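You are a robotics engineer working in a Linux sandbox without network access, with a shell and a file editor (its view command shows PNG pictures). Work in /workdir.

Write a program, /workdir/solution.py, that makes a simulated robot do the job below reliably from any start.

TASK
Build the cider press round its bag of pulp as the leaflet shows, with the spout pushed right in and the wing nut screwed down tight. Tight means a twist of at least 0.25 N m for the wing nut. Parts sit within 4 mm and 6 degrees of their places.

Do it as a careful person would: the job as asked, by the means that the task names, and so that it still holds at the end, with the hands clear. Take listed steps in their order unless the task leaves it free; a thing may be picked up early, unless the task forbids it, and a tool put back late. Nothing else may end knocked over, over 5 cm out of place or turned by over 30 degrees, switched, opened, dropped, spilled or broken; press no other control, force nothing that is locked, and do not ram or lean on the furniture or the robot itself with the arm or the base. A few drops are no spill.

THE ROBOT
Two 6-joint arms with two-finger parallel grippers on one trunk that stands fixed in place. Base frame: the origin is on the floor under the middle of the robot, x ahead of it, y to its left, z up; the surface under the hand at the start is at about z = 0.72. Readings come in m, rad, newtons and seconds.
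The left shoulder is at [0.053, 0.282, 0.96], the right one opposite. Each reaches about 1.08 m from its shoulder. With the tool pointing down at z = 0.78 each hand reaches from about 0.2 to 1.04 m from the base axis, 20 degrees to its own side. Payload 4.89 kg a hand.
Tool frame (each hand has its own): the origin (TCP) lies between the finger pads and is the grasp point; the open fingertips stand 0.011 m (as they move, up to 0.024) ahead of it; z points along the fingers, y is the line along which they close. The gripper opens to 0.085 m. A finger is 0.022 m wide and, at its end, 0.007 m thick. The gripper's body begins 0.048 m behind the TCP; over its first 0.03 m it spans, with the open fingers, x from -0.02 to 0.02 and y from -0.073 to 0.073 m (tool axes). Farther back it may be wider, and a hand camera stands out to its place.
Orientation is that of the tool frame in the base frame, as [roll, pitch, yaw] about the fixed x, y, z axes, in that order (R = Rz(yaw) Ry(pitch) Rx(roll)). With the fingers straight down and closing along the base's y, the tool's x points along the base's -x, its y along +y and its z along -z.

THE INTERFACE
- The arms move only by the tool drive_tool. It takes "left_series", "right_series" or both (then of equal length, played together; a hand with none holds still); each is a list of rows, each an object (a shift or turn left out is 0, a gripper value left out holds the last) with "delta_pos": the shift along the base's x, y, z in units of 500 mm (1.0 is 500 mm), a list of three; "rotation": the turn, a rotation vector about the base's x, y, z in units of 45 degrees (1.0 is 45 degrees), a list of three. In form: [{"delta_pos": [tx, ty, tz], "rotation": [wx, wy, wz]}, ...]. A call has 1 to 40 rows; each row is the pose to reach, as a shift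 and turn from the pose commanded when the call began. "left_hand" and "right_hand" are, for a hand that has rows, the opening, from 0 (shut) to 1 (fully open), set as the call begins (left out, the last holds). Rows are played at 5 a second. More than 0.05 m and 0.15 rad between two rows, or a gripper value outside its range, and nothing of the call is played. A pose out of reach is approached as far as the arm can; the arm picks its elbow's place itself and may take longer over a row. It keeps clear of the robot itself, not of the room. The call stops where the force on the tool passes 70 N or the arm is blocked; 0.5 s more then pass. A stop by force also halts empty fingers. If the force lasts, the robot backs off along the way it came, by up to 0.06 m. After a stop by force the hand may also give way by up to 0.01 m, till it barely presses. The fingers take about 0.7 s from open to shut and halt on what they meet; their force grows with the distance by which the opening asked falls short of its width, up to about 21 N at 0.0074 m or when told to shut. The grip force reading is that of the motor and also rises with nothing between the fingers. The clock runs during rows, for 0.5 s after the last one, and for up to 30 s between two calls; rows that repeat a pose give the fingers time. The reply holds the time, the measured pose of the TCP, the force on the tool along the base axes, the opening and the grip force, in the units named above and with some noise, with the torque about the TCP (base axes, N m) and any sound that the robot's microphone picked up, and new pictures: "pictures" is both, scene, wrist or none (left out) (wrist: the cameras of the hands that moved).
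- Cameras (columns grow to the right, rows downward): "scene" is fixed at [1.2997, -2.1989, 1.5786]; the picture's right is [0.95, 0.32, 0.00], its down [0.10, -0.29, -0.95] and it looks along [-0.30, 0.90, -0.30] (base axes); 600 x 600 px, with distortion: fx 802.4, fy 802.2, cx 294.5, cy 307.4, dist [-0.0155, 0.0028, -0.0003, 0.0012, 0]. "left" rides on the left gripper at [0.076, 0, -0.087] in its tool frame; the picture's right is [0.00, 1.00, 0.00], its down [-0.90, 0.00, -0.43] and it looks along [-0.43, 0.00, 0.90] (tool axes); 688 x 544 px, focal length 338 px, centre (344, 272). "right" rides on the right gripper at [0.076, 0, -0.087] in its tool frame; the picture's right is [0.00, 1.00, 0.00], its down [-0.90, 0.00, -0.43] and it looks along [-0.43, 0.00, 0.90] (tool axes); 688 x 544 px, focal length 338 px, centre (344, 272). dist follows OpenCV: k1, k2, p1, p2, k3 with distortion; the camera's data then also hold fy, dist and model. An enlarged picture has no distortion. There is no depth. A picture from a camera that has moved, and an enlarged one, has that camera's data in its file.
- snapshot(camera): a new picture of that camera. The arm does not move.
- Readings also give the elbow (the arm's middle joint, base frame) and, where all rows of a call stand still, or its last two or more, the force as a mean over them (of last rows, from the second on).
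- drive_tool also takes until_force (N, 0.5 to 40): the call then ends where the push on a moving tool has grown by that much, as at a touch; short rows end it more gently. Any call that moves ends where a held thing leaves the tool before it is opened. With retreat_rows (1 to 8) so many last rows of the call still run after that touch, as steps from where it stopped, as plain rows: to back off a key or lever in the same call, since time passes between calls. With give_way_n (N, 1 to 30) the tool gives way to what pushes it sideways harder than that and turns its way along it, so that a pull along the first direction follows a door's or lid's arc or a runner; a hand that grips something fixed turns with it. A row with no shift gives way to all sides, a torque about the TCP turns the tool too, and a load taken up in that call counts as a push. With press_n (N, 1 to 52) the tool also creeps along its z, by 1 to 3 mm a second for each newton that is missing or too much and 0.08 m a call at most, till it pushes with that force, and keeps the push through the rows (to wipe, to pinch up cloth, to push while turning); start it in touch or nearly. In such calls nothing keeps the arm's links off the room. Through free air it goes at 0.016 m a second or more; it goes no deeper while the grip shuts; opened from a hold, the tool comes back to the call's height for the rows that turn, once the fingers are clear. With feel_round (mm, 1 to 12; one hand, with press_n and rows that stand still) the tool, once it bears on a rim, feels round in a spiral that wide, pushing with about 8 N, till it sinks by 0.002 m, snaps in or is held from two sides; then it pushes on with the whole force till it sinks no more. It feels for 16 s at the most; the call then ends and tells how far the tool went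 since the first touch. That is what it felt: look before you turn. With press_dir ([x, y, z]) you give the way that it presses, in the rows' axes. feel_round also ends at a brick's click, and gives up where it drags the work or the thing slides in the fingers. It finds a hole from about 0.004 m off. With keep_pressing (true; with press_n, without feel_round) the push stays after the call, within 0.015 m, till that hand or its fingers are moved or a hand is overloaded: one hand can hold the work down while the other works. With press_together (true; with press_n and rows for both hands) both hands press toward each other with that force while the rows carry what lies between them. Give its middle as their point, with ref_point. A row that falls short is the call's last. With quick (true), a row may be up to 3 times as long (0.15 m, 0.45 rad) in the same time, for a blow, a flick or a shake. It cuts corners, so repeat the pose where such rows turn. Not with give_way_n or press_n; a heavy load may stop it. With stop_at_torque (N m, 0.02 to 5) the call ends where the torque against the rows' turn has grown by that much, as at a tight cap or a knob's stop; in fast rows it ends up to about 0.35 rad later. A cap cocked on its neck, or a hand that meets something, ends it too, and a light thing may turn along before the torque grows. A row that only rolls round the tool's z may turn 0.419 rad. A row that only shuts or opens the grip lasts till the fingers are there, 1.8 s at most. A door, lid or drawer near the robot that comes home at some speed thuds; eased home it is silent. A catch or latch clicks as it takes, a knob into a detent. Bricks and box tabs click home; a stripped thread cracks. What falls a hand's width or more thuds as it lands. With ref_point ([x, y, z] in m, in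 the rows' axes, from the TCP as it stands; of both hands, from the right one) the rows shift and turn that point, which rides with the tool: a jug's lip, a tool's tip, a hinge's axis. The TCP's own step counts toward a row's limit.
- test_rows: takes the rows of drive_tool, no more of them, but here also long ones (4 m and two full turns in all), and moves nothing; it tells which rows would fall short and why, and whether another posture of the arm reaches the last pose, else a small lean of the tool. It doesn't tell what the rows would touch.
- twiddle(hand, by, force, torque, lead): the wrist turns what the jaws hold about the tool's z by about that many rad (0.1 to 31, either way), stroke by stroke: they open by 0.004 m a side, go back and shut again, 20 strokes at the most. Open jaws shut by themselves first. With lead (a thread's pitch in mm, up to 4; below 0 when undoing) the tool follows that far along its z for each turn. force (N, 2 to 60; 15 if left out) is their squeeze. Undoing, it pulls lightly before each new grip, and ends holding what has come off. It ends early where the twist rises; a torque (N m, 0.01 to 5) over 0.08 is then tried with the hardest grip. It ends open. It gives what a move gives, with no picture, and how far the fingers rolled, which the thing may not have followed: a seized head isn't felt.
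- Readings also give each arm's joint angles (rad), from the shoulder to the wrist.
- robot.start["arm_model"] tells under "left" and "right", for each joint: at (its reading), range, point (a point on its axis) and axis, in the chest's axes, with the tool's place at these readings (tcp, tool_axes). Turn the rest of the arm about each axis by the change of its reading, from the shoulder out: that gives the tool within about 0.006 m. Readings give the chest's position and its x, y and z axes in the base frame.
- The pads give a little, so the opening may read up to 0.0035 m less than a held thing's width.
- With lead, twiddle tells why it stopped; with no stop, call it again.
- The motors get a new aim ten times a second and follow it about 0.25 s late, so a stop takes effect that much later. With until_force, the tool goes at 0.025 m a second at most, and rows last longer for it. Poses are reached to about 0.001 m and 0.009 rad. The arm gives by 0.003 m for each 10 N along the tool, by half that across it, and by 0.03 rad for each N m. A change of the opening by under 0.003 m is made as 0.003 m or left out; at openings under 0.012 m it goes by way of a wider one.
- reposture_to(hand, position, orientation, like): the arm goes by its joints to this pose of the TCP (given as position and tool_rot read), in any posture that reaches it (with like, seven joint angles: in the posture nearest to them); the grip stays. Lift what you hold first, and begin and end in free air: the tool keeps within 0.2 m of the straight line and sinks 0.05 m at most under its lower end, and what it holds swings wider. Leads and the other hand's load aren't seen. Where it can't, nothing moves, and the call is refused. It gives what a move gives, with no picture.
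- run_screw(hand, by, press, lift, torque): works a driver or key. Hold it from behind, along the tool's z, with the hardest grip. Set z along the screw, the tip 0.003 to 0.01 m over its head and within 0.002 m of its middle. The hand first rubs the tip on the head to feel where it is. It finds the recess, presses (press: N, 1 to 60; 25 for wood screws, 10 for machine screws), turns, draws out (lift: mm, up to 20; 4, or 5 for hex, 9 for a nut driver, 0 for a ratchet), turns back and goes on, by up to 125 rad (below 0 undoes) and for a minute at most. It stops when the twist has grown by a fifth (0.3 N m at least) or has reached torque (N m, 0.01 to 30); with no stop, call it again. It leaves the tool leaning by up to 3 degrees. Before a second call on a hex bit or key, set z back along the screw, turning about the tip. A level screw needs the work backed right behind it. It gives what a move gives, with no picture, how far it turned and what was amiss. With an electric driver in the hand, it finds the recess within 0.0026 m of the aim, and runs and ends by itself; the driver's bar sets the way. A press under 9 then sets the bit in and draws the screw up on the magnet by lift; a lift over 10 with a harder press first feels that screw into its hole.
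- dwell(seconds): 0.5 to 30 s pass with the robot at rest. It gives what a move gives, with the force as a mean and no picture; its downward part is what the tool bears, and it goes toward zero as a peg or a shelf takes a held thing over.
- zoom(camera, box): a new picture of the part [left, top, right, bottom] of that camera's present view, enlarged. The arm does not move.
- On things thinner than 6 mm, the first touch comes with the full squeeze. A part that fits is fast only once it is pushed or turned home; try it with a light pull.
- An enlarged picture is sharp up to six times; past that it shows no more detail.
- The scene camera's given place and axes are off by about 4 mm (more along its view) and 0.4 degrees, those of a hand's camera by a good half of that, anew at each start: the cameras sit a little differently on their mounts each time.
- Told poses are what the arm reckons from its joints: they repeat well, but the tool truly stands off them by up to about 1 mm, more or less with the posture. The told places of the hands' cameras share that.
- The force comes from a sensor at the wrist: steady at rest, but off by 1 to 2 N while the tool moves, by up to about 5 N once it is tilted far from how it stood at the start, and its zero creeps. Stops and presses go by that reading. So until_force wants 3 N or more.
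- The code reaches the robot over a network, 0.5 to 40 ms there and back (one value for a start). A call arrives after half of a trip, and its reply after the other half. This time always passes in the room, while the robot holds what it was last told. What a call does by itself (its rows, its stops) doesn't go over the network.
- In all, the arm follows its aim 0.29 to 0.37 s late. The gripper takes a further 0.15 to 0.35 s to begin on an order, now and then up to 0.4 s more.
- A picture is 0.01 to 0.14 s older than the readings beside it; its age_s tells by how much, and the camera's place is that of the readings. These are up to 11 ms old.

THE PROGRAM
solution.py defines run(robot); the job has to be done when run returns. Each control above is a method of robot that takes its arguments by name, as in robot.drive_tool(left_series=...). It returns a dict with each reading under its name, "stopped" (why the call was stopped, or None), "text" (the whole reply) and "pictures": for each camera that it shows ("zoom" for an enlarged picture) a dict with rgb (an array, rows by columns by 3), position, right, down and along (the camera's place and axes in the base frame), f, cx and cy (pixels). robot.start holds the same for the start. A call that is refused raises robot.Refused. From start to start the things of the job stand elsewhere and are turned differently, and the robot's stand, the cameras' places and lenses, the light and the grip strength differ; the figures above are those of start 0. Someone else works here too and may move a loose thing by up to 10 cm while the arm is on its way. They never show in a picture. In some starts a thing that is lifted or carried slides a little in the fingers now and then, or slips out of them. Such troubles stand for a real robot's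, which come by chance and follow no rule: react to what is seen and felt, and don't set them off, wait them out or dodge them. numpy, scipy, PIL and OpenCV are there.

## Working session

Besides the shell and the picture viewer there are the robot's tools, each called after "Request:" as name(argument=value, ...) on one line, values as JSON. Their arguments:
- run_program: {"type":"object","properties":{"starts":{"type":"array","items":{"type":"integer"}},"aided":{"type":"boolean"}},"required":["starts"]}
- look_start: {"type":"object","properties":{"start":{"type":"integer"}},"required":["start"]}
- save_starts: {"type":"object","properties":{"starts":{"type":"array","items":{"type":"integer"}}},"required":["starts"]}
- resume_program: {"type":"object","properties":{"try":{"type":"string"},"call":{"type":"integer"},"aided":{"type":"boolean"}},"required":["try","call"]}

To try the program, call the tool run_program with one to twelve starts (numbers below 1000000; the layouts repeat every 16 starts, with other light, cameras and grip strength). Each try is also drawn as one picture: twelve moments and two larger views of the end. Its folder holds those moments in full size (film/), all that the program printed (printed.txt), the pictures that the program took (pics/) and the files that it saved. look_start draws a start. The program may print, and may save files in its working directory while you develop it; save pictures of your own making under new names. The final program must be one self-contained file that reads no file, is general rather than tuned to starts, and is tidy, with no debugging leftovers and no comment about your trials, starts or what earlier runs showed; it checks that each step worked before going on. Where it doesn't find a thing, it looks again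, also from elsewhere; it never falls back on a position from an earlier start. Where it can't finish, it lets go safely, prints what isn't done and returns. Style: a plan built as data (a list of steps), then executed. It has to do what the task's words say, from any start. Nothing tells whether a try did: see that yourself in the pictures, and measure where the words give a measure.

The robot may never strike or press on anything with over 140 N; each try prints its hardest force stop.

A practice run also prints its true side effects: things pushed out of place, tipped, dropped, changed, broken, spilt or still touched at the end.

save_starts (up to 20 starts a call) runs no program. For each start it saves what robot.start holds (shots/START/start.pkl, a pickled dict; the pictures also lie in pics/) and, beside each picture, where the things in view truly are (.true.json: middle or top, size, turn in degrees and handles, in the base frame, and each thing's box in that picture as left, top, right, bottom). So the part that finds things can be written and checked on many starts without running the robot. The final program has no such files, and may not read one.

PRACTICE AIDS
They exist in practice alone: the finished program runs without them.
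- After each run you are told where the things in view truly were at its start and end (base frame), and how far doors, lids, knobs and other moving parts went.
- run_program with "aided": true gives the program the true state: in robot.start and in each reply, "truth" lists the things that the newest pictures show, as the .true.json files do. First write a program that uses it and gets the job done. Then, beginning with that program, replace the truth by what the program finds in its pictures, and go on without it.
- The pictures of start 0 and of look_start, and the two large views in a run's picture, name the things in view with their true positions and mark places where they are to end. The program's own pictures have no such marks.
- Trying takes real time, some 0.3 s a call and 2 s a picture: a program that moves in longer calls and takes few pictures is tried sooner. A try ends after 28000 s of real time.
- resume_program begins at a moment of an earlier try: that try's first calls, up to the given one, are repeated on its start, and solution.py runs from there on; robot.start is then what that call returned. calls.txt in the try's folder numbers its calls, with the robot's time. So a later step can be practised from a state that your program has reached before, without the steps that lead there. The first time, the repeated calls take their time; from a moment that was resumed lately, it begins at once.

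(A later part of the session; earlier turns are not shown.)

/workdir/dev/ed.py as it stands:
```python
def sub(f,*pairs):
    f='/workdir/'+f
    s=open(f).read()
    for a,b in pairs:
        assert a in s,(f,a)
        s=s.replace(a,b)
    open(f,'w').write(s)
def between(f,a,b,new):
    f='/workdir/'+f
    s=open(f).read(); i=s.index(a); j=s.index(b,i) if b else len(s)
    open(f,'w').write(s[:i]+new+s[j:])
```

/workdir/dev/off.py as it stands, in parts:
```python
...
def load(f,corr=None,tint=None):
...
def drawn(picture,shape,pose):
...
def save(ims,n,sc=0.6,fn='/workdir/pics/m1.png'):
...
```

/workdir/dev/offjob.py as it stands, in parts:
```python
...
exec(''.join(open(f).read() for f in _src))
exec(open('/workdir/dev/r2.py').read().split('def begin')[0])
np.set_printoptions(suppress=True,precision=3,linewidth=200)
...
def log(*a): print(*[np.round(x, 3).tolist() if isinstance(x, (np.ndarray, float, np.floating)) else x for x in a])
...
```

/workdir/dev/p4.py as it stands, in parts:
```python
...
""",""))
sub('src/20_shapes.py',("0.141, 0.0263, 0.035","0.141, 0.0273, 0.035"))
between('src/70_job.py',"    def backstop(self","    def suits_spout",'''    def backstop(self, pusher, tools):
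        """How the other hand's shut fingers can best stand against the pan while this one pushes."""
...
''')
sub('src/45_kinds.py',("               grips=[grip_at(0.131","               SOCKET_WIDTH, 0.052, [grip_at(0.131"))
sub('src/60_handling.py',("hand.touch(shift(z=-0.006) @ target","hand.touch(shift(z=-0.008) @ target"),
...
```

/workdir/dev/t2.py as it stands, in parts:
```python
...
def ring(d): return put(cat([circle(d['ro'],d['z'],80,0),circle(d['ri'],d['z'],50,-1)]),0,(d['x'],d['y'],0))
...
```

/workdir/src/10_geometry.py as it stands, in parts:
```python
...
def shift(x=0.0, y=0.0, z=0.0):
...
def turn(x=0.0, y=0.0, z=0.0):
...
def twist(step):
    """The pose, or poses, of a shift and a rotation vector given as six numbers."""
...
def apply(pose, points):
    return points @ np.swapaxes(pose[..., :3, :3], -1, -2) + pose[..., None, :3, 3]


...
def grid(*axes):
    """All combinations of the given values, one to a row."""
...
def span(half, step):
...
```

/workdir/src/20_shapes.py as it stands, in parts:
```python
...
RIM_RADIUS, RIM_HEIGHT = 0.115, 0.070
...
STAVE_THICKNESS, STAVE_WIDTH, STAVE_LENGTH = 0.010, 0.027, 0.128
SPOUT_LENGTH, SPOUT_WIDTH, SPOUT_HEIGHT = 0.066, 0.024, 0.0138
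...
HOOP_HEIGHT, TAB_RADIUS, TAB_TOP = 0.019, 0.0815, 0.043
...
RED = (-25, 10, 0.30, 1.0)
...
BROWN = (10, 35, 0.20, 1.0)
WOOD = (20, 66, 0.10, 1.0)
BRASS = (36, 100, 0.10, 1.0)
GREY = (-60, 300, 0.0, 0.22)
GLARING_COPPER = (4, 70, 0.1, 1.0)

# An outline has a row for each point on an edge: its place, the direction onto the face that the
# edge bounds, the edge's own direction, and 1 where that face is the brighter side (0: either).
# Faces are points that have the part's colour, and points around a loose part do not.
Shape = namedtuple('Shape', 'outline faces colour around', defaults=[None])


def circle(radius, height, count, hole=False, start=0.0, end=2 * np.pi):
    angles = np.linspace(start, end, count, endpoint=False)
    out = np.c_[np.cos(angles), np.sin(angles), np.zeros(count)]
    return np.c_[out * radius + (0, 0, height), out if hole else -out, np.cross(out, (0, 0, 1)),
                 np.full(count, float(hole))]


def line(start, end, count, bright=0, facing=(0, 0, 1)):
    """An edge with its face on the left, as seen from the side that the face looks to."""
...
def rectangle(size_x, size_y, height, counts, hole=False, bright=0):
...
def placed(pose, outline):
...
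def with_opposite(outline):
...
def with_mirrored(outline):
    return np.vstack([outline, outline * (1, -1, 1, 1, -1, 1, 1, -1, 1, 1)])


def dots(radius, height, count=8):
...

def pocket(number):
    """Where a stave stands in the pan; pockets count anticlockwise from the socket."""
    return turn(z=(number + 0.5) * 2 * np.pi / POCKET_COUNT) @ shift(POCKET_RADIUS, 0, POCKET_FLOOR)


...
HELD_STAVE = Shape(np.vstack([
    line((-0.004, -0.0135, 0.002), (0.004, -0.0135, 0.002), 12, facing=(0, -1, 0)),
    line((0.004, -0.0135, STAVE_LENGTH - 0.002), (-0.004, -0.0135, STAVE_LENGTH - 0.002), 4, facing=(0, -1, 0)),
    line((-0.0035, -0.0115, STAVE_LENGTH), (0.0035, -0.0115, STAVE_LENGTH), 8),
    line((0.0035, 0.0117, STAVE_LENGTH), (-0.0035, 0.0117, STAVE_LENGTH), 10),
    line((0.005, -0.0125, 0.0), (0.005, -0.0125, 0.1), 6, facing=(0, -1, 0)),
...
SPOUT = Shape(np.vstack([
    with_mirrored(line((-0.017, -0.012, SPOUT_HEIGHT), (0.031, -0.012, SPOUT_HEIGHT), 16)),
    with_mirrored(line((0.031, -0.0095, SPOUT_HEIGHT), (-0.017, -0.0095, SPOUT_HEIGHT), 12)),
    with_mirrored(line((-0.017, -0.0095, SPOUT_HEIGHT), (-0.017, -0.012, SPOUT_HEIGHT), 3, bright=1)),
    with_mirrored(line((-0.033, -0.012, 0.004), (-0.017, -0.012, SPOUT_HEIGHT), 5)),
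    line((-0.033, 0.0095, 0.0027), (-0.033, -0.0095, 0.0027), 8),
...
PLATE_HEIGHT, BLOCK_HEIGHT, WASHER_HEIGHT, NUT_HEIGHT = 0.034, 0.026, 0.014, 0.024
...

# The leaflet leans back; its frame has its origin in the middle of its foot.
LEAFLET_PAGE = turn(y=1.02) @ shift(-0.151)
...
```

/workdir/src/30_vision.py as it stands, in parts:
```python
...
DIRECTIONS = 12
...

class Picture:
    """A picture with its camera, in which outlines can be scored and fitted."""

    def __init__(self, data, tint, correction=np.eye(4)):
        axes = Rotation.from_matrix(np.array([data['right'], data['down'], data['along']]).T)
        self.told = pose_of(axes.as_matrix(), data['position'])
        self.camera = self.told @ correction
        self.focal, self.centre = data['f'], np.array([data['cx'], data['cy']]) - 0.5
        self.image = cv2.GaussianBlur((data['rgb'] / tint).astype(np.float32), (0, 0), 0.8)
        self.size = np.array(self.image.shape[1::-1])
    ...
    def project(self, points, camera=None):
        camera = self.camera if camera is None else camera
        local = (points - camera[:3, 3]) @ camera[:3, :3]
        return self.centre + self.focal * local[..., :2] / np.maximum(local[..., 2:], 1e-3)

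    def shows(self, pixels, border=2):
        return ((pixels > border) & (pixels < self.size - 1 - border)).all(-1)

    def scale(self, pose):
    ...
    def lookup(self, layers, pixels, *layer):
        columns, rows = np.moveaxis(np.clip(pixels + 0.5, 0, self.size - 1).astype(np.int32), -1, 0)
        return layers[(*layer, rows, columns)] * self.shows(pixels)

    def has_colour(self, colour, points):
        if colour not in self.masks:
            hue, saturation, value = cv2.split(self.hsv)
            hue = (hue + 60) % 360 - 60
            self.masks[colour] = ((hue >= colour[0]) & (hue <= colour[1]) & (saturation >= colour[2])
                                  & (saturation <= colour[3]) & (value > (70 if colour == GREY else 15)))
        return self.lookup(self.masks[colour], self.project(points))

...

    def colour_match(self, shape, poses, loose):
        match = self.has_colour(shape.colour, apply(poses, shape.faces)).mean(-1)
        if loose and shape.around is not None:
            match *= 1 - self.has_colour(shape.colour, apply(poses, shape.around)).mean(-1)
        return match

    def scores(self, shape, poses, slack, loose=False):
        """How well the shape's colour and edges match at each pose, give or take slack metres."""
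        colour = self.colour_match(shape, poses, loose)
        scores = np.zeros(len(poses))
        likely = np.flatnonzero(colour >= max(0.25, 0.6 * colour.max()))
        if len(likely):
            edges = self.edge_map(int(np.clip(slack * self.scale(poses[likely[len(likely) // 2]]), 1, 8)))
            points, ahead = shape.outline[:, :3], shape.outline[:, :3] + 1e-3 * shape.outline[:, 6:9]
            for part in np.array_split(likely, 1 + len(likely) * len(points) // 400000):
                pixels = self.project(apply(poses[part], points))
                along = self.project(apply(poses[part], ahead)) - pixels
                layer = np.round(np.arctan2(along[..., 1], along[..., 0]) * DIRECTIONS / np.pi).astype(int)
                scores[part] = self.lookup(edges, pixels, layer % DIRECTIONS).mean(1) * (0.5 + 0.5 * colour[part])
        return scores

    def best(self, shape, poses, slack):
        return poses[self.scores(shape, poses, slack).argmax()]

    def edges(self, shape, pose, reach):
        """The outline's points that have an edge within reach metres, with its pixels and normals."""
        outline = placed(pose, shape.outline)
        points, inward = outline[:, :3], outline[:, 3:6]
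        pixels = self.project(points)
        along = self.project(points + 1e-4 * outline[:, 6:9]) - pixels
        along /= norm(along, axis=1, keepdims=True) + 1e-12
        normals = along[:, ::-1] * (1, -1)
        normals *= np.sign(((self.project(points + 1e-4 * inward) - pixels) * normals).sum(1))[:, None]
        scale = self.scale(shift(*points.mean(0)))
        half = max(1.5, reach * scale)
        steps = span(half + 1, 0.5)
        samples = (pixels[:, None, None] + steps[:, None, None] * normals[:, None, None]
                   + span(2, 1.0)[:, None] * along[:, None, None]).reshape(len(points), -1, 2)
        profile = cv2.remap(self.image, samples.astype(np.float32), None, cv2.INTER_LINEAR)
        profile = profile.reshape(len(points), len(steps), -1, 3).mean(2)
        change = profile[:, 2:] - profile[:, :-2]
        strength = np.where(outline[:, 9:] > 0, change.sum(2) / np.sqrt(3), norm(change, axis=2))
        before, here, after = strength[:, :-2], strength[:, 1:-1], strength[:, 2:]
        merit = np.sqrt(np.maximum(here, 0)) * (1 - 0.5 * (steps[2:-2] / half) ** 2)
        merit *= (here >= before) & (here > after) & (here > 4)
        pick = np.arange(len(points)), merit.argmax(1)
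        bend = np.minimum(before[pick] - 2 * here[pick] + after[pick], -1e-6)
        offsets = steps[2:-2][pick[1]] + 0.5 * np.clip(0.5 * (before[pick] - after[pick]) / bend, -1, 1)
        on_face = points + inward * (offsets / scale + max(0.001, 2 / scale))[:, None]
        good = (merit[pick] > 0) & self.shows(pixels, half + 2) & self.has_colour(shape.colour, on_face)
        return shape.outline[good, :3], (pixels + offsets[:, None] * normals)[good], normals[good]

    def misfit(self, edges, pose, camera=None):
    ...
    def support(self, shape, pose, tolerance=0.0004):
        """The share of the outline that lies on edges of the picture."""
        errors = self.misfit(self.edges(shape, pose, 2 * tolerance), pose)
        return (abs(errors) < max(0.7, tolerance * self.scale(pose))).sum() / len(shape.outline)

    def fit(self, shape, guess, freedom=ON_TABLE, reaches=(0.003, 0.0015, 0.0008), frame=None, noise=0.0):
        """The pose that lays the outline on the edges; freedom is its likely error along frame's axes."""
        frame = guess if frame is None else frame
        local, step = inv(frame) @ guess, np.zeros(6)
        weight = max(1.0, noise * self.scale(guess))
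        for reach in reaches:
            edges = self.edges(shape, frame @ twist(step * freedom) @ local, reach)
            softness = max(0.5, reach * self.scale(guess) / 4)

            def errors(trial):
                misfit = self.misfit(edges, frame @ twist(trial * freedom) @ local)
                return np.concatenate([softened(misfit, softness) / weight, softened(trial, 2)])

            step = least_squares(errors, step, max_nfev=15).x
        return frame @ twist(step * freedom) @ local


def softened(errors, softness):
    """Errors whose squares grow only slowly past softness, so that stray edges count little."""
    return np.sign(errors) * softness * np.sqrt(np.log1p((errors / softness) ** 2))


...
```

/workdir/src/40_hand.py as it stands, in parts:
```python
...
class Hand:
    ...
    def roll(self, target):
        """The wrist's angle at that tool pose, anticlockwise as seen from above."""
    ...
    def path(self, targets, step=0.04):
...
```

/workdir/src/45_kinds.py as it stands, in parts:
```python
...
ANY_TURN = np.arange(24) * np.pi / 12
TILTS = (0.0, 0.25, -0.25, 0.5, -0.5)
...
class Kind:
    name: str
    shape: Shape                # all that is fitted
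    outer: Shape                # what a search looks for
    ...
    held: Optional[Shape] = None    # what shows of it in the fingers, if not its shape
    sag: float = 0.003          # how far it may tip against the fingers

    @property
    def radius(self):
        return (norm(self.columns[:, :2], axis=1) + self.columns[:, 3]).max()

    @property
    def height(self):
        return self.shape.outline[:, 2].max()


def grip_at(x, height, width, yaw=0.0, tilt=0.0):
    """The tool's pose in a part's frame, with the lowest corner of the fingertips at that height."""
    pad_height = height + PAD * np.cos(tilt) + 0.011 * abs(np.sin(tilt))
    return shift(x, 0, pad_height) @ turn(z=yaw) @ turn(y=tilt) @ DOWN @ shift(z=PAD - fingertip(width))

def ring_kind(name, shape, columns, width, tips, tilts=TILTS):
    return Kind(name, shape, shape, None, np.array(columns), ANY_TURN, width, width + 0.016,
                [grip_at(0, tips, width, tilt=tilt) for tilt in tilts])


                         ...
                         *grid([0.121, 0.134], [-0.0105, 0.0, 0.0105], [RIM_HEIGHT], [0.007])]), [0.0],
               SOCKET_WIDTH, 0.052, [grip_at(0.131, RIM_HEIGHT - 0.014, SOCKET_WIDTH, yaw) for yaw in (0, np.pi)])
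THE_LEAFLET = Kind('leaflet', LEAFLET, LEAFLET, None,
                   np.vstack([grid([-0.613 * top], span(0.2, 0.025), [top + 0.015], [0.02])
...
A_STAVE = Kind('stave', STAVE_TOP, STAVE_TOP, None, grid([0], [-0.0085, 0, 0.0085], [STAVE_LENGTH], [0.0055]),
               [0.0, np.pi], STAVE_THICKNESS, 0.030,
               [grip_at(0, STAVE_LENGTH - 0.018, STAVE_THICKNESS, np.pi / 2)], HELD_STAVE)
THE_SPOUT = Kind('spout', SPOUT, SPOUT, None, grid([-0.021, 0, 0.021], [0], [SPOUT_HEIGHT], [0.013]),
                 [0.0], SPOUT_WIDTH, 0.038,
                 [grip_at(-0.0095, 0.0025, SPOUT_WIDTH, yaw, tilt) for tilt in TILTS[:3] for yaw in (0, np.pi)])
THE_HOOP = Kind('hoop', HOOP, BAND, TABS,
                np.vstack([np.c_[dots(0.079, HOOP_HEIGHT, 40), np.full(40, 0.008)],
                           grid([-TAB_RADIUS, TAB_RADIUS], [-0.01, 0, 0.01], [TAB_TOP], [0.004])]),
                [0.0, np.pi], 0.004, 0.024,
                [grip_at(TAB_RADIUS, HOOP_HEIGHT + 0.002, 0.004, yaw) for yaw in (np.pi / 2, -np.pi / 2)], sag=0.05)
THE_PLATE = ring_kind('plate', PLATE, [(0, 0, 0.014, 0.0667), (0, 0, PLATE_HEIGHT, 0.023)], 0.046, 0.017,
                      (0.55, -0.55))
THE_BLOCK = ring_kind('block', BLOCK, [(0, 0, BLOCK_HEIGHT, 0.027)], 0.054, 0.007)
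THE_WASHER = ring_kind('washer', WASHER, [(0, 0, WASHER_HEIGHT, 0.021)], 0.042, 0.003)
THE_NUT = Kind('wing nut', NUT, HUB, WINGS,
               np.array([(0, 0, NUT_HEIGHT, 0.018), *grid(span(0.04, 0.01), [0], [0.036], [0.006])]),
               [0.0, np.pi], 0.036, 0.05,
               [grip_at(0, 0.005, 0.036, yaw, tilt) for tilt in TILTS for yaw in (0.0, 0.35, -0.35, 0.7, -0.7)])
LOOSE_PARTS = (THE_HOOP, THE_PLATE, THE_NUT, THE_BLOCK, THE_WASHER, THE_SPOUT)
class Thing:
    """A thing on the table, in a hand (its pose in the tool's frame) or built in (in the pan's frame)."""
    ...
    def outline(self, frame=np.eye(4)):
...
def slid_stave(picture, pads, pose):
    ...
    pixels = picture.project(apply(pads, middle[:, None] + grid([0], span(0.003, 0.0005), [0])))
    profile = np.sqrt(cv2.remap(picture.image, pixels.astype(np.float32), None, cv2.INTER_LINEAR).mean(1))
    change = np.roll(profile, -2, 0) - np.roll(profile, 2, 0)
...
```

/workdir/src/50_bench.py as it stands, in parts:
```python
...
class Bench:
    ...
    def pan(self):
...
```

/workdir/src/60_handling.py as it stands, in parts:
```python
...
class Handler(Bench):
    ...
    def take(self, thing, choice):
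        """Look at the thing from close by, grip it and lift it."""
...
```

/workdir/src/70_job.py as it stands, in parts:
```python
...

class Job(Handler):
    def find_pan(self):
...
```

View /workdir/pics/m1.png

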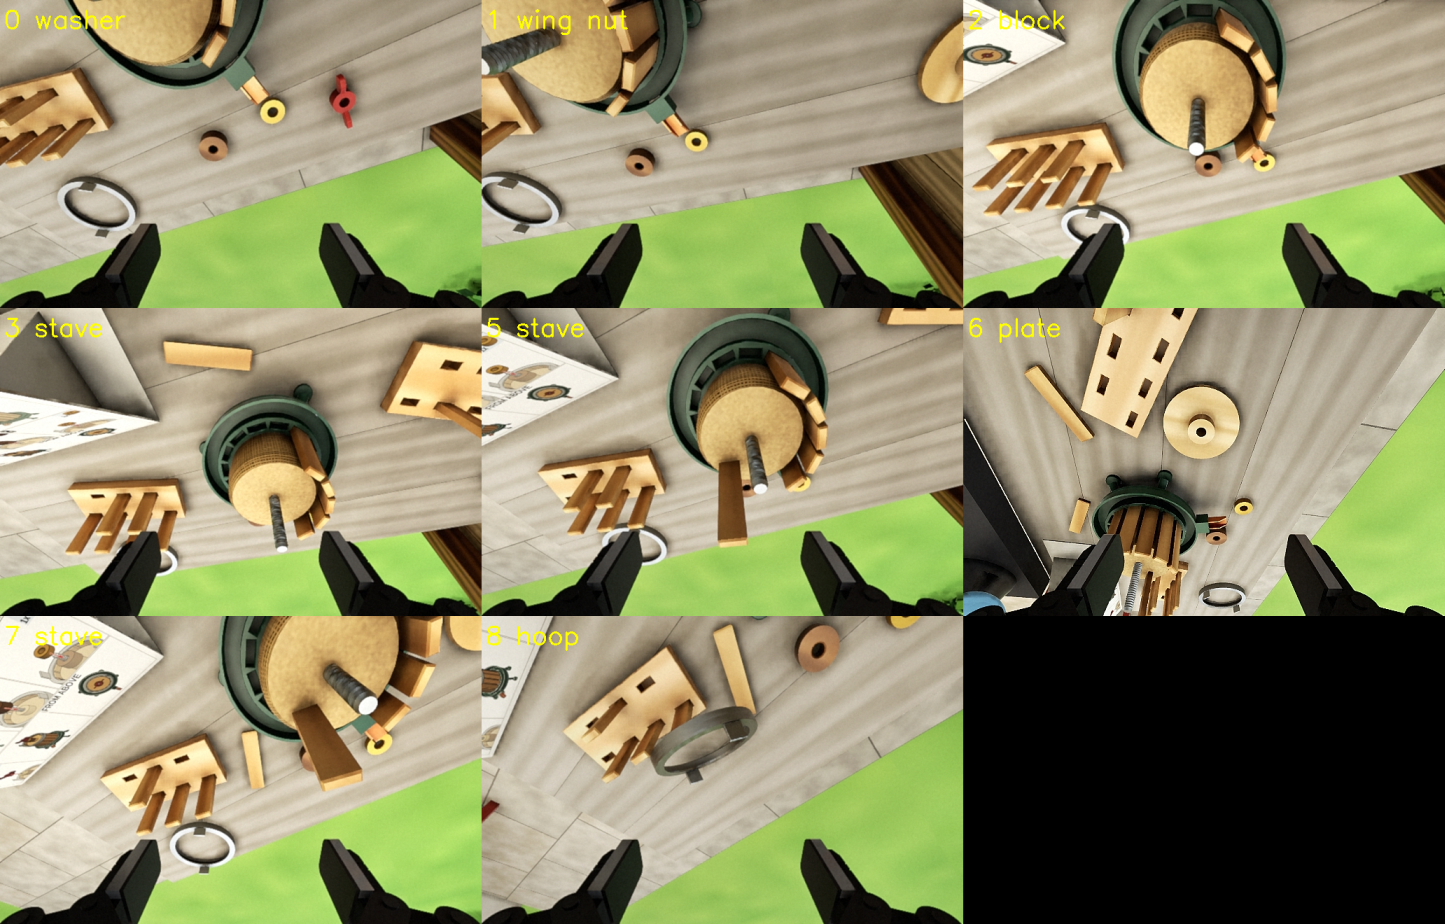

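```bash
cd /workdir && python - <<'E'
import sys; sys.path.insert(0,'dev')
from ed import *
sub('src/20_shapes.py',
 ('''# Faces are points that have the part's colour, and points around a loose part do not.
Shape = namedtuple('Shape', 'outline faces colour around', defaults=[None])
''','''# Faces are points that have the part's colour, and points around a loose part do not.
# A solid shape has the edges of all its faces, of which a camera sees some.
Shape = namedtuple('Shape', 'outline faces colour around solid', defaults=[None, False])
'''),
 ('''    return np.c_[out * radius + (0, 0, height), out if hole else -out, np.cross(out, (0, 0, 1)),
                 np.full(count, float(hole))]
''','''    inward = out if hole else -out
    return np.c_[out * radius + (0, 0, height), inward, np.cross(inward, (0, 0, 1)), np.full(count, float(hole))]
'''),
 ("outline * (1, -1, 1, 1, -1, 1, 1, -1, 1, 1)","outline * (1, -1, 1, 1, -1, 1, -1, 1, -1, 1)"),
 ('''def pocket(number):''','''def face(corners):
    """The outline of a flat face whose corners run anticlockwise as seen from outside."""
    ends = np.roll(corners, -1, 0)
    normal = np.cross(corners, ends).sum(0)
    return np.vstack([line(start, end, 2 + int(norm(end - start) / 0.012), facing=normal / norm(normal))
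                      for start, end in zip(corners, ends)])


def slab(profile, width):
    """The outlines of all faces of a body of that width, whose profile (x, z) runs anticlockwise."""
    front, back = (np.insert(profile, 1, y, axis=1) for y in (-width / 2, width / 2))
    sides = [face(np.array([front[k - 1], back[k - 1], back[k], front[k]])) for k in range(len(profile))]
    return np.vstack([face(front), face(back[::-1]), *sides])


def drum(radius, hole, low, high):
    """The outlines of the two ends and the outside of a ring."""
    count = 16 + int(radius / 0.003)
    rim = circle(radius, (high - low) / 2, count)
    outside = np.c_[rim[:, :3], np.tile((0, 0, -1), (count, 1)), -rim[:, 6:9], rim[:, 9]]
    half = np.vstack([rim, outside, circle(hole, (high - low) / 2, count // 2, hole=True)])
    return placed(shift(z=(low + high) / 2), np.vstack([half, placed(turn(x=np.pi), half)]))


def pocket(number):'''),
 ('''# The leaflet leans back''','''SOLID_STAVE = Shape(slab([(-0.0047, 0), (0.0047, 0), (0.0047, STAVE_LENGTH), (-0.0047, STAVE_LENGTH)], 0.0264),
                    grid([0], [0], np.linspace(0.008, 0.12, 6)), WOOD, solid=True)
SOLID_SPOUT = Shape(np.vstack([
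    with_mirrored(face(np.array([(-0.033, -0.012, 0), (0.033, -0.012, 0), (0.033, -0.012, SPOUT_HEIGHT),
                                 (-0.017, -0.012, SPOUT_HEIGHT), (-0.033, -0.012, 0.004)]))),
    placed(turn(x=np.pi), rectangle(SPOUT_LENGTH, SPOUT_WIDTH, 0.0, (7, 4))), SPOUT.outline[::2]]),
    SPOUT.faces, GLARING_COPPER, solid=True)
SOLID_HOOP = Shape(np.vstack([drum(0.0859, 0.0722, 0, HOOP_HEIGHT), with_opposite(slab(
    [(0.08, HOOP_HEIGHT), (0.083, HOOP_HEIGHT), (0.083, TAB_TOP), (0.08, TAB_TOP)], 0.026)[::2])]),
    dots(0.08, 0.014), STEEL, solid=True)
SOLID_PLATE = Shape(np.vstack([drum(0.0667, 0.0087, 0, 0.014), drum(0.0231, 0.0087, 0.014, PLATE_HEIGHT)]),
                    dots(0.05, 0.007), WOOD, solid=True)
SOLID_BLOCK = Shape(drum(0.027, 0.0102, 0, BLOCK_HEIGHT), dots(0.019, BLOCK_HEIGHT / 2), BROWN, solid=True)
SOLID_WASHER = Shape(drum(0.021, 0.0099, 0, WASHER_HEIGHT), dots(0.016, WASHER_HEIGHT / 2), BRASS, solid=True)
SOLID_NUT = Shape(np.vstack([drum(0.018, 0.0083, 0, NUT_HEIGHT), with_opposite(slab(
    [(0.018, 0.008), (0.043, 0.02), (0.043, 0.034), (0.03, 0.0355), (0.018, 0.025)], 0.007))]),
    np.vstack([dots(0.013, NUT_HEIGHT / 2, 4), grid([-0.037, -0.026, 0.026, 0.037], [0], [0.026])]), RED, solid=True)

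# The leaflet leans back'''),
 ("GLARING_COPPER = (4, 70, 0.1, 1.0)\n","GLARING_COPPER = (4, 70, 0.1, 1.0)\nSTEEL = (-60, 300, 0.0, 0.35)\n"))
s=open('src/30_vision.py').read()
i=s.index('    def fit(self, shape'); j=s.index('def softened(')
fit=s[i:j]; s=s[:i].rstrip()+'\n\n\n'+'''class Views(Sight):
    """Pictures of one place from several sides; a thing may be hidden in some of them."""

    def __init__(self, pictures):
        self.pictures = pictures

    def scale(self, pose):
        return np.mean([picture.scale(pose) for picture in self.pictures])

    def votes(self, colour, points):
        """In how many of the pictures each point has that colour."""
        return sum(picture.has_colour(colour, points).astype(int) for picture in self.pictures)

    def scores(self, shape, poses, slack):
        scores = np.sort([picture.scores(shape, poses, slack) for picture in self.pictures], axis=0)
        return (scores[-2] + scores.mean(0)) / 2

    def edges(self, shape, pose, reach):
        return [picture.edges(shape, pose, reach) for picture in self.pictures]

    def misfit(self, edges, pose):
        return np.concatenate([picture.misfit(found, pose) for picture, found in zip(self.pictures, edges)])

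    def support(self, shape, pose, tolerance):
        shares = np.sort([picture.support(shape, pose, tolerance) for picture in self.pictures])
        return (shares[-2] + shares.mean()) / 2


'''+s[j:]
best='''    def best(self, shape, poses, slack):
        return poses[self.scores(shape, poses, slack).argmax()]

'''
s=s.replace(best,'')
s=s.replace('class Picture:\n','class Sight:\n    """Finds the poses of shapes, given ways to score them and to measure their misfit."""\n\n'+best+fit+'class Picture(Sight):\n')
open('src/30_vision.py','w').write(s)
sub('src/30_vision.py',
 ('''    def colour_match(self''','''    def facing(self, shape, poses):
        """Which points of the outline bound a face that is turned to the camera, at each pose."""
        eyes = (inv(poses) @ self.camera[:, 3])[..., :3]
        normals = np.cross(shape.outline[:, 6:9], shape.outline[:, 3:6])
        heights = eyes @ normals.T - (normals * shape.outline[:, :3]).sum(1)
        return (heights > 0.12 * norm(eyes, axis=-1, keepdims=True)) | (not shape.solid)

    def colour_match(self'''),
 ('''                scores[part] = self.lookup(edges, pixels, layer % DIRECTIONS).mean(1) * (0.5 + 0.5 * colour[part])
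''','''                seen = self.facing(shape, poses[part]) + 1e-6
                clarity = np.average(self.lookup(edges, pixels, layer % DIRECTIONS), axis=1, weights=seen)
                scores[part] = clarity * (0.5 + 0.5 * colour[part])
'''),
 ('''self.has_colour(shape.colour, on_face)
''','''self.has_colour(shape.colour, on_face)
        good &= self.facing(shape, pose)
'''),
 ("self.scale(pose))).sum() / len(shape.outline)","self.scale(pose))).sum() / max(1, self.facing(shape, pose).sum())"))
E
cat > src/65_fallen.py <<'E'
# ---------------------------------------------------------------------------------------------
# Parts that have fallen
# ---------------------------------------------------------------------------------------------

SEARCH_STEP = 0.005
GUTTER_DEPTH = 0.02
FREE = np.array([0.003, 0.003, 0.003, 0.1, 0.1, 0.1])


def tumbles(kind):
    """Rotations that between them come near every way in which a thing of that kind can lie."""
    step = min(0.25, 1.2 * SEARCH_STEP / norm(kind.solid.outline[:, :3] - kind.middle, axis=1).max())
    steepest = np.pi / 2 if kind.reversible or kind is THE_HOOP else np.pi
    spins = {A_STAVE: ANY_TURN[:12:3], THE_NUT: ANY_TURN[:12], THE_SPOUT: ANY_TURN}.get(kind, [0.0])
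    return [turn(z=bearing) @ turn(y=tilt) @ turn(z=spin)
            for tilt in np.linspace(0, steepest, int(steepest / step) + 2)
            for bearing in np.linspace(0, 2 * np.pi, int(2 * np.pi * np.sin(tilt) / step) + 1, endpoint=False)
            for spin in spins]


def polished(views, kind, pose, doubt):
    """The pose of a thing that lies anyhow, with its points within doubt of where that pose has them."""
    size = norm(kind.solid.outline[:, :3] - kind.middle, axis=1).max()
    centred = shift(*kind.middle)
    trials = np.random.default_rng(0).normal(size=(4, 400, 6)) * (1, 1, 1, 1 / size, 1 / size, 1 / kind.radius)
    trials[:, 0] = 0
    for spread, steps in zip(doubt * np.array([0.6, 0.4, 0.25, 0.15]), trials):
        pose = views.best(kind.solid, pose @ centred @ twist(steps * spread) @ inv(centred), spread)
    return views.fit(kind.solid, pose, FREE, (0.002, 0.0012), pose @ centred)


class Rescuer(Handler):
    """Finds parts that lie anyhow, and stands them up again."""

    def reliefs(self, corner, count):
        """Height maps of what a thing may rest on: the table, the things, and those with the pan's gutter."""
        maps = np.full((3, count, count), self.table, np.float32)
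        for x, y, top, radius in sorted(self.columns(), key=lambda column: column[2]):
            centre = np.round((np.array([y, x]) - corner[::-1]) * 1000).astype(int).tolist()
            for relief, height in zip(maps[1:], (top, top - GUTTER_DEPTH * (radius == RIM_RADIUS))):
                cv2.circle(relief, centre, int(radius * 1000) - 3, height, -1)
        return maps

    def resting_poses(self, views, kind, place):
        """Poses near the place in which a thing rests on something and shows its colour in the views."""
        spots = grid(span(0.25, SEARCH_STEP), span(0.25, SEARCH_STEP)) + place[:2]
        voxels = np.dstack([np.repeat(spots[:, None], 26, 1), np.tile(self.table + 0.005 + np.arange(26) * 0.01, (len(spots), 1))])
        tinted = (views.votes(kind.solid.colour, voxels) >= 2).any(1).reshape(101, 101)
        spots = spots[cv2.dilate(tinted.astype(np.uint8), np.ones((5, 5))).ravel() > 0]
        maps = self.reliefs(place[:2] - 0.36, 720)
        cells = np.round((spots - place[:2] + 0.36) * 1000).astype(int)
        for rotation in tumbles(kind):
            centred = rotation @ shift(*-kind.middle)
            points = apply(centred, kind.solid.outline[::5, :3])
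            rows, columns = np.moveaxis(cells[:, None] + np.round(points[:, :2] * 1000).astype(int), -1, 0)
            heights = (maps[:, rows, columns] - points[:, 2]).max(2)
            fresh = np.vstack([np.ones(len(spots), bool), abs(np.diff(heights, axis=0)) > 0.003])
            middles = np.c_[np.tile(spots, (3, 1)), heights.ravel()][fresh.ravel()]
            votes = views.votes(kind.solid.colour, middles[:, None] + apply(centred, kind.solid.faces))
            middles = middles[(votes >= 2).mean(1) > 0.8]
            poses = np.tile(centred, (len(middles), 1, 1))
            poses[:, :3, 3] += middles
            yield poses

    def search_fallen(self, views, kind, place):
        """The likeliest pose of a thing that lies anyhow near the place, or None."""
        poses = np.concatenate(list(self.resting_poses(views, kind, place)))
        log('hyp', len(poses))  #DEV
        if not len(poses):
            return None
        rough = kind.solid._replace(outline=kind.solid.outline[::3])
        scores = np.concatenate([views.scores(rough, part, 0.004) for part in np.array_split(poses, 1 + len(poses) // 20000)])
        middles = apply(poses, kind.middle[None])[:, 0]
        others = [thing.pose for thing in self.things if thing.kind is kind]
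        others += [self.pan.pose @ thing.pose for thing in self.built if thing.kind is kind]
        for other in others:
            scores[norm(middles - apply(other, kind.middle[None]), axis=1) < 0.015] = 0
        found = []
        while len(found) < 12 and scores.max() > 0:
            best = scores.argmax()
            pose = polished(views, kind, poses[best], 0.006)
            log('cand', scores[best], views.support(kind.solid, pose, 0.001), middles[best], apply(pose, kind.middle[None])[0], pose[:3, 2])  #DEV
            found.append(pose)
            scores[(norm(middles - middles[best], axis=1) < 0.02) & (poses[:, :3, 2] @ poses[best, :3, 2] > 0.8)] = 0
        return max(found, key=lambda pose: views.support(kind.solid, pose, 0.001), default=None)


E
python - <<'E'
import sys; sys.path.insert(0,'/workdir/dev')
from ed import *
sub('src/45_kinds.py',
 ('''    sag: float = 0.003          # how far it may tip against the fingers
''','''    sag: float = 0.003          # how far it may tip against the fingers
    solid: Optional[Shape] = None   # what shows of it when it lies anyhow
    reversible: bool = False    # whether it is the same upside down
'''),
 ('''        return self.shape.outline[:, 2].max()
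''','''        return self.shape.outline[:, 2].max()

    @property
    def middle(self):
        return np.array([0, 0, self.height / 2])
'''),
 ("def ring_kind(name, shape, columns, width, tips, tilts=TILTS):","def ring_kind(name, shape, columns, width, tips, tilts=TILTS, **more):"),
 ("for tilt in tilts])","for tilt in tilts], **more)"),
 ("np.pi / 2)], HELD_STAVE)","np.pi / 2)], HELD_STAVE,\n               solid=SOLID_STAVE, reversible=True)"),
 ("for yaw in (0, np.pi)])\nTHE_HOOP","for yaw in (0, np.pi)],\n                 solid=SOLID_SPOUT)\nTHE_HOOP"),
 ("-np.pi / 2)], sag=0.05)","-np.pi / 2)],\n                sag=0.05, solid=SOLID_HOOP)"),
 ("(0.55, -0.55))","(0.55, -0.55), solid=SOLID_PLATE)"),
 ("0.054, 0.007)","0.054, 0.007, solid=SOLID_BLOCK, reversible=True)"),
 ("0.042, 0.003)","0.042, 0.003,\n                       solid=SOLID_WASHER, reversible=True)"),
 ("0.7, -0.7)])","0.7, -0.7)],\n               solid=SOLID_NUT)"))
sub('src/70_job.py',("class Job(Handler):","class Job(Rescuer):"))
E
cat > dev/d3.py <<'E'
import sys; sys.path.insert(0,'/workdir/dev')
from offjob import *
import offjob as J
from off import drawn, save
kinds={k.name:k for k in vars(J).values() if isinstance(k,Kind)}
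ims=[]; C=[]
J.log=lambda *a: C.append(a)
for n in eval(sys.argv[2]):
    d=pickle.load(open(f'/workdir/runs/{sys.argv[1]}/drop{n}.pkl','rb')); C.clear()
    job=Job.__new__(Job); job.table=d['table']; job.things=[Thing(kinds[k],p) for k,p in d['things']]; job.built=[Thing(kinds[k],p) for k,p in d['built']]
    V=Views([Picture(p,d['tint'],d['corr']) for p in d['pics']]); kind=kinds[d['kind']]; t=time.time()
    pose=job.search_fallen(V,kind,d['at'])
    print(n,kind.name,'%.0fs'%(time.time()-t),len(tumbles(kind)),C[0],' '.join('%.2f/%.2f'%c[1:3] for c in C[1:]))
    if pose is None: continue
    print('   ',apply(pose,kind.middle[None])[0],pose[:3,2],[round(float(p.support(kind.solid,pose,0.001)),2) for p in V.pictures])
    for p in V.pictures:
        im=drawn(p,kind.solid._replace(outline=kind.solid.outline[p.facing(kind.solid,pose)]),pose); u,v=np.clip(p.project(apply(pose,kind.middle[None]))[0].astype(int),(85,85),(600,455))
        ims.append(cv2.resize(im[v-85:v+85,u-85:u+85],None,fx=2,fy=2))
save(ims,8,0.55)
E
python dev/d3.py 021_start20 "[0,2,3,5,6,7,8]"
```

```text
Still running in the background as job /tmp/bash_jobs.1000/1ab202a78fbd (pid 5763).
```

```bash
sleep 5; cat /tmp/bash_jobs.1000/1ab202a78fbd/stdout /tmp/bash_jobs.1000/1ab202a78fbd/stderr; ps aux | grep d3.py | head -2; free -m
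```

```text
agent     5791  0.0  0.0   4320  2656 ?        S    06:53   0:00 grep d3.py
               total        used        free      shared  buff/cache   available
Mem:            3984        2743        1266          13         197        1241
Swap:              0           0           0
```

```bash
kill -- -$(cat /tmp/bash_jobs.1000/1ab202a78fbd/pid); cd /workdir && OMP_NUM_THREADS=1 timeout 500 python -u dev/d3.py 021_start20 "[0,2,3,5,7]"
```

```text
0 washer 11s 128 ('hyp', 57634) 0.87/0.78 0.67/0.80 0.66/0.79 0.66/0.80 0.61/0.82 0.53/0.20 0.52/0.43 0.50/0.21 0.49/0.39 0.48/0.32 0.48/0.28 0.48/0.30
    [ 0.696 -0.125  0.727] [0.013 0.015 1.   ] [0.83, 0.84, 0.75, 0.78]
2 block 9s 181 ('hyp', 11142) 0.76/0.79 0.55/0.14 0.54/0.40 0.52/0.80 0.50/0.15 0.49/0.14 0.49/0.26 0.48/0.83 0.48/0.73 0.48/0.29 0.46/0.19 0.45/0.26
    [ 0.653 -0.232  0.733] [-0.004 -0.002  1.   ] [0.78, 0.61, 0.87, 0.89]
3 stave 345s 3320 ('hyp', 8262745) 0.81/0.70 0.78/0.74 0.61/0.35 0.58/0.20 0.57/0.24 0.57/0.40 0.57/0.67 0.57/0.76 0.56/0.48 0.56/0.43 0.56/0.33 0.56/0.29
    [ 0.306 -0.233  0.727] [-0.362 -0.93  -0.065] [0.82, 0.63, 0.72, 0.78]
```

```bash
cd /workdir && python - <<'E'
import sys; sys.path.insert(0,'/workdir/dev')
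from ed import *
sub('src/65_fallen.py',("A_STAVE: ANY_TURN[:12:3]","A_STAVE: ANY_TURN[:12:6]"),("SEARCH_STEP = 0.005","SEARCH_STEP, SEARCH_REACH = 0.006, 0.27"),
 ("min(0.25, 1.2 * SEARCH_STEP / norm(kind.solid.outline[:, :3] - kind.middle, axis=1).max())","min(0.25, 1.2 * SEARCH_STEP / kind.size)"),
 ("    size = norm(kind.solid.outline[:, :3] - kind.middle, axis=1).max()\n",""),("1 / size, 1 / size","1 / kind.size, 1 / kind.size"))
sub('src/45_kinds.py',('''        return np.array([0, 0, self.height / 2])
''','''        return np.array([0, 0, self.height / 2])

    @property
    def size(self):
        return norm(self.solid.outline[:, :3] - self.middle, axis=1).max()
'''))
sub('src/20_shapes.py',("np.linspace(0.008, 0.12, 6)), WOOD, solid=True)","np.linspace(0.008, 0.12, 6)), OAK, solid=True)"),("BRASS = (36","OAK = (15, 66, 0.17, 1.0)\nBRASS = (36"))
between('src/65_fallen.py','    def reliefs(','        middles = apply(poses','''    def reliefs(self, corner, count):
        """Height maps of what a thing may rest on: the table, the things, and those with the pan's gutter.

        They have a cell to a millimetre. A last map shows what is near enough to lean on.
        """
        maps = np.full((4, count, count), self.table, np.float32)
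        for x, y, top, radius in sorted(self.columns(), key=lambda column: column[2]):
            centre = np.round((np.array([y, x]) - corner[::-1]) * 1000).astype(int).tolist()
            heights = top, top - GUTTER_DEPTH * (radius == RIM_RADIUS), top
            for relief, height, margin in zip(maps[1:], heights, (-3, -3, 8)):
                cv2.circle(relief, centre, int(radius * 1000) + margin, height, -1)
        return maps

    def resting_poses(self, views, kind, place):
        """Batches of poses near the place, in which a thing is held up and shows its colour in the views."""
        spots = grid(span(SEARCH_REACH, SEARCH_STEP), span(SEARCH_REACH, SEARCH_STEP), [self.table]) + (*place[:2], 0)
        above = grid(span(0.012, 0.012), span(0.012, 0.012), np.arange(0.005, 0.26, 0.01))
        spots = spots[[(views.votes(kind.solid.colour, spot + above) > 1).any() for spot in spots], :2]
        corner = place[:2] - SEARCH_REACH - 0.1
        maps = self.reliefs(corner, int(2000 * (SEARCH_REACH + 0.1)))
        for rotation in tumbles(kind):
            centred = rotation @ shift(*-kind.middle)
            points = apply(centred, kind.solid.outline[::5, :3])
            rows, columns = np.moveaxis(((spots[:, None] + points[:, :2] - corner) * 1000).astype(int), -1, 0)
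            *lifts, leaning = maps[:, rows, columns] - points[:, 2]
            heights = np.max(lifts, axis=2)
            downhill = points[points[:, 2].argmin(), :2]
            ahead = points[:, :2] @ downhill / max(norm(downhill), 1e-6)
            kept = abs(np.diff(heights, axis=0, prepend=0)) > 0.003
            for side in (ahead > -0.008, ahead < 0.008):
                kept &= leaning[:, side].max(1) > heights - 0.006
            middles = np.c_[np.tile(spots, (3, 1)), heights.ravel()][kept.ravel()]
            votes = views.votes(kind.solid.colour, middles[:, None] + apply(centred, kind.solid.faces))
            middles = middles[(votes > 1).mean(1) > 0.8]
            if len(middles):
                yield twist(np.c_[middles, 0 * middles]) @ centred

    def search_fallen(self, views, kind, place):
        """The likeliest pose of a thing that lies anyhow near the place, or None."""
        rough = kind.solid._replace(outline=kind.solid.outline[::5])
        batches = [poses[np.argsort(-views.scores(rough, poses, 0.004))[:20]]
                   for poses in self.resting_poses(views, kind, place)]
        log('hyp', len(batches))  #DEV
        if not batches:
            return None
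        poses = np.concatenate(batches)
        scores = views.scores(kind.solid, poses, 0.004)
''')
E
OMP_NUM_THREADS=1 timeout 550 python -u -m cProfile -o /tmp/prof dev/d3.py 021_start20 "[3,5,7,8]"; python -c "
import pstats; pstats.Stats('/tmp/prof').sort_stats('tottime').print_stats(8)" | tail -12 | cut -c1-150
```

```text
3 stave 70s 1164 ('hyp', 1164) 0.78/0.71 0.78/0.69 0.57/0.36 0.57/0.45 0.54/0.37 0.54/0.68 0.54/0.61 0.53/0.32 0.53/0.30 0.52/0.31 0.52/0.25 0.52/0.39
    [ 0.306 -0.234  0.726] [0.35  0.936 0.037] [0.7, 0.62, 0.77, 0.72]
5 stave 71s 1164 ('hyp', 1164) 0.65/0.64 0.65/0.64 0.62/0.78 0.56/0.34 0.55/0.47 0.55/0.61 0.53/0.42 0.52/0.38 0.51/0.35 0.50/0.53 0.50/0.44 0.49/0.30
    [ 0.503 -0.216  0.932] [-0.003 -0.001  1.   ] [0.85, 0.8, 0.72, 0.68]
7 stave 76s 1164 ('hyp', 1164) 0.83/0.89 0.83/0.91 0.64/0.83 0.60/0.47 0.60/0.46 0.59/0.54 0.58/0.49 0.58/0.45 0.56/0.26 0.56/0.63 0.56/0.62 0.55/0.92
    [ 0.604 -0.336  0.724] [-0.916  0.402  0.003] [0.72, 0.75, 0.98, 1.0]
8 hoop 221s 1034 ('hyp', 1034) 0.60/0.44 0.53/0.26 0.42/0.29 0.41/0.19 0.40/0.27 0.38/0.18 0.38/0.22 0.38/0.20 0.38/0.30 0.38/0.21 0.37/0.24 0.37/0.31
    [ 0.636 -0.43   0.796] [ 0.755 -0.175  0.632] [0.44, 0.46, 0.33, 0.48]

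   ncalls  tottime  percall  cumtime  percall filename:lineno(function)
   249846  103.004    0.000  103.004    0.000 <string>:334(project)
     4530   73.717    0.016  167.293    0.037 <string>:1394(resting_poses)
   442827   72.133    0.000   72.133    0.000 {method 'reduce' of 'numpy.ufunc' objects}
   189235   43.917    0.000  127.480    0.001 <string>:346(lookup)
   106123   39.763    0.000   40.156    0.000 <string>:63(apply)
    18888   19.552    0.001  265.276    0.014 <string>:386(scores)
   190019   16.770    0.000   59.575    0.000 <string>:339(shows)
```

```bash
cd /workdir && python - <<'E'
import sys; sys.path.insert(0,'/workdir/dev')
from ed import *
sub('src/10_geometry.py',('''    return points @ np.swapaxes(pose[..., :3, :3], -1, -2) + pose[..., None, :3, 3]
''','''    """The points as moved by a pose, or by each of several poses."""
    moved = np.tensordot(np.moveaxis(pose[..., :3, :], -2, 0), np.insert(points, 3, 1, axis=-1), (-1, -1))
    return np.moveaxis(moved, 0, -1)
'''))
sub('src/30_vision.py',('''        local = (points - camera[:3, 3]) @ camera[:3, :3]
        return self.centre + self.focal * local[..., :2] / np.maximum(local[..., 2:], 1e-3)
''','''        local = np.tensordot(camera[:3, :3].T, np.moveaxis(points - camera[:3, 3], -1, 0), 1)
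        return self.centre + np.moveaxis(local[:2] * (self.focal / np.maximum(local[2], 1e-3)), 0, -1)
'''),
('''        columns, rows = np.moveaxis(np.clip(pixels + 0.5, 0, self.size - 1).astype(np.int32), -1, 0)
        return layers[(*layer, rows, columns)] * self.shows(pixels)
''','''        shown = self.shows(pixels)
        columns, rows = (np.moveaxis(pixels, -1, 0) + 0.5).astype(int) * shown
        return layers[(*layer, rows, columns)] * shown
'''),
('''        return ((pixels > border) & (pixels < self.size - 1 - border)).all(-1)
''','''        (columns, rows), (right, bottom) = np.moveaxis(pixels, -1, 0), self.size - 1 - border
        return (columns > border) & (columns < right) & (rows > border) & (rows < bottom)
'''),
("profile = cv2.remap(self.image, samples.astype(np.float32), None, cv2.INTER_LINEAR)\n        profile = profile.reshape(","profile = self.sampled(samples).reshape("),
('''    def has_colour(''','''    def sampled(self, pixels):
        return cv2.remap(self.image, np.ascontiguousarray(pixels, np.float32), None, cv2.INTER_LINEAR)

    def has_colour('''))
sub('src/45_kinds.py',("cv2.remap(picture.image, pixels.astype(np.float32), None, cv2.INTER_LINEAR).mean(1)","picture.sampled(pixels).mean(1)"))
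sub('src/65_fallen.py',('''            rows, columns = np.moveaxis(((spots[:, None] + points[:, :2] - corner) * 1000).astype(int), -1, 0)
            *lifts, leaning = maps[:, rows, columns] - points[:, 2]
            heights = np.max(lifts, axis=2)
''','''            *lifts, leaning = maps.reshape(4, -1).take(cells(points)[:, None] + under, 1) - np.float32(points[:, 2:])
            heights = np.array([lift.max(0) for lift in lifts])
'''),("leaning[:, side].max(1)","leaning[side].max(0)"),
('''        for rotation in tumbles(kind):
''','''
        def cells(offsets):
            return np.round(offsets[:, :2] * 1000).astype(int) @ (maps.shape[2], 1)

        under = cells(spots - corner)
        for rotation in tumbles(kind):
'''),
("            middles = np.c_[np.tile(spots, (3, 1)), heights.ravel()][kept.ravel()]\n            votes = views.votes(kind.solid.colour, middles[:, None] + apply(centred, kind.solid.faces))\n            middles = middles[(votes > 1).mean(1) > 0.8]\n            if len(middles):\n                yield twist(np.c_[middles, 0 * middles]) @ centred\n",
"""            poses = np.tile(centred, (kept.sum(), 1, 1))
            poses[:, :3, 3] += np.c_[spots[kept.nonzero()[1]], heights[kept]]
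            coloured = (views.votes(kind.solid.colour, apply(poses, kind.solid.faces)) > 1).mean(1) > 0.8
            if coloured.any():
                yield poses[coloured]
"""))
E
grep -n "apply(" src/*.py | grep -v "^src/10" | wc -l; OMP_NUM_THREADS=1 timeout 550 python -u -m cProfile -o /tmp/prof dev/d3.py 021_start20 "[3,6,8]"; python -c "
import pstats; pstats.Stats('/tmp/prof').sort_stats('tottime').print_stats(8)" | tail -12 | cut -c1-150
```

```text
29
3 stave 24s 1164 ('hyp', 1164) 0.79/0.71 0.79/0.69 0.57/0.36 0.56/0.45 0.54/0.62 0.54/0.63 0.52/0.21 0.52/0.32 0.52/0.25 0.51/0.39 0.51/0.58 0.51/0.35
    [ 0.306 -0.234  0.726] [0.35  0.936 0.037] [0.7, 0.62, 0.77, 0.72]
6 plate 28s 1202 ('hyp', 1202) 0.73/0.68 0.60/0.31 0.46/0.37 0.45/0.07 0.44/0.21 0.43/0.17 0.43/0.32 0.42/0.35 0.41/0.17 0.41/0.25 0.40/0.27 0.40/0.23
    [0.566 0.061 0.737] [0.001 0.001 1.   ] [0.66, 0.62, 0.68, 0.72]
8 hoop 78s 1034 ('hyp', 1034) 0.60/0.44 0.53/0.26 0.42/0.29 0.40/0.19 0.40/0.26 0.38/0.21 0.38/0.18 0.37/0.19 0.37/0.24 0.37/0.30 0.37/0.31 0.36/0.19
    [ 0.636 -0.43   0.796] [ 0.755 -0.175  0.632] [0.43, 0.46, 0.31, 0.48]

   ncalls  tottime  percall  cumtime  percall filename:lineno(function)
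   142039   30.558    0.000   38.390    0.000 <string>:349(lookup)
   187874   12.741    0.000   26.267    0.000 <string>:336(project)
    14188    9.675    0.001   88.311    0.006 <string>:393(scores)
     3400    8.400    0.002    8.400    0.002 {method 'take' of 'numpy.ndarray' objects}
   204433    5.796    0.000    5.796    0.000 {method 'reduce' of 'numpy.ufunc' objects}
    15191    3.824    0.000   13.020    0.001 <string>:380(facing)
```

```bash
cd /workdir && grep -h "spot spout" runs/01[6-9]*/log.txt | awk '{print $6}' | sort -n | tr '\n' ' '; echo; grep -h "close spout" runs/01[6-9]*/log.txt | awk '{print $4}' | sort -n | tr '\n' ' '; echo; grep -h "confirm" runs/01[8-9]*/log.txt | grep -v stave | awk '{print $3,$4,$5,$6,$7,$8,$9,$10,$11}' | sort | awk 'NR%3==0' | cut -c1-70
```

```text
0.0 0.0614 0.0625 0.0746 0.0784 0.0852 0.0864 0.0864 0.0966 0.1 0.1045 0.1091 0.1193 0.1227 0.1273 0.1293 0.1295 0.133 0.142 0.1432 0.1432 0.1477 0.1477 0.1477 0.15 0.15 0.1534 0.1534 0.1591 0.1591 0.1591 0.1636 0.1636 0.1636 0.1636 0.1648 0.1648 0.1648 0.1705 0.1705 0.1727 0.1739 0.175 0.175 0.175 0.1773 0.1841 0.1909 0.1977 0.1977 0.2 0.2018 0.2045 0.2045 0.2045 0.2045 0.2045 0.2045 0.2068 0.2088 0.2148 0.2158 0.2182 0.2216 0.2273 0.2273 0.2307 0.2352 0.2545 0.2557 0.2591 0.2625 0.2636 0.2659 0.2705 0.2812 0.3364 0.3516 0.4057 0.8898 0.8977 0.9091 0.9318 0.9318 0.9545 0.9545 0.9659 0.9659 0.9886 0.9886 0.9886 1.0 1.0 1.0 
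0.5455 0.8068 0.8977 0.9318 0.9318 0.9886 1.0 1.0 1.0 1.0 1.0 1.0 1.0 1.0 
block 0.8375 [0.2, -0.3, 0.3, -0.0, -0.0, -0.0] 
block 0.8625 [-0.3, 0.7, 0.5, 0.0, -0.0, -0.0] 
hoop 0.8438 [0.4, 1.0, -1.1, -0.0, -0.0, -4.4] 
hoop 0.8812 [1.1, 0.0, -0.4, 0.0, 0.0, -10.5] 
hoop 0.8875 [0.5, 1.0, -0.3, -0.0, 0.0, -7.0] 
plate 0.7697 [0.4, 0.1, 0.1, 0.0, 0.0, -0.0] 
plate 0.7763 [0.4, 0.8, -0.8, -0.0, -0.0, 0.0] 
plate 0.7895 [0.1, 0.1, -0.9, -0.0, -0.0, -0.2] 
washer 0.875 [-0.8, -0.6, 0.3, -0.0, 0.0, 0.1] 
washer 0.875 [0.8, -0.1, 0.5, 0.0, 0.0, -0.0] 
wing nut 0.875 [-0.1, -0.3, -0.0, 0.0, 0.0, -30.8]
wing nut 0.9125 [0.4, -0.1, 0.1, 0.0, 0.0, -29.3]
```

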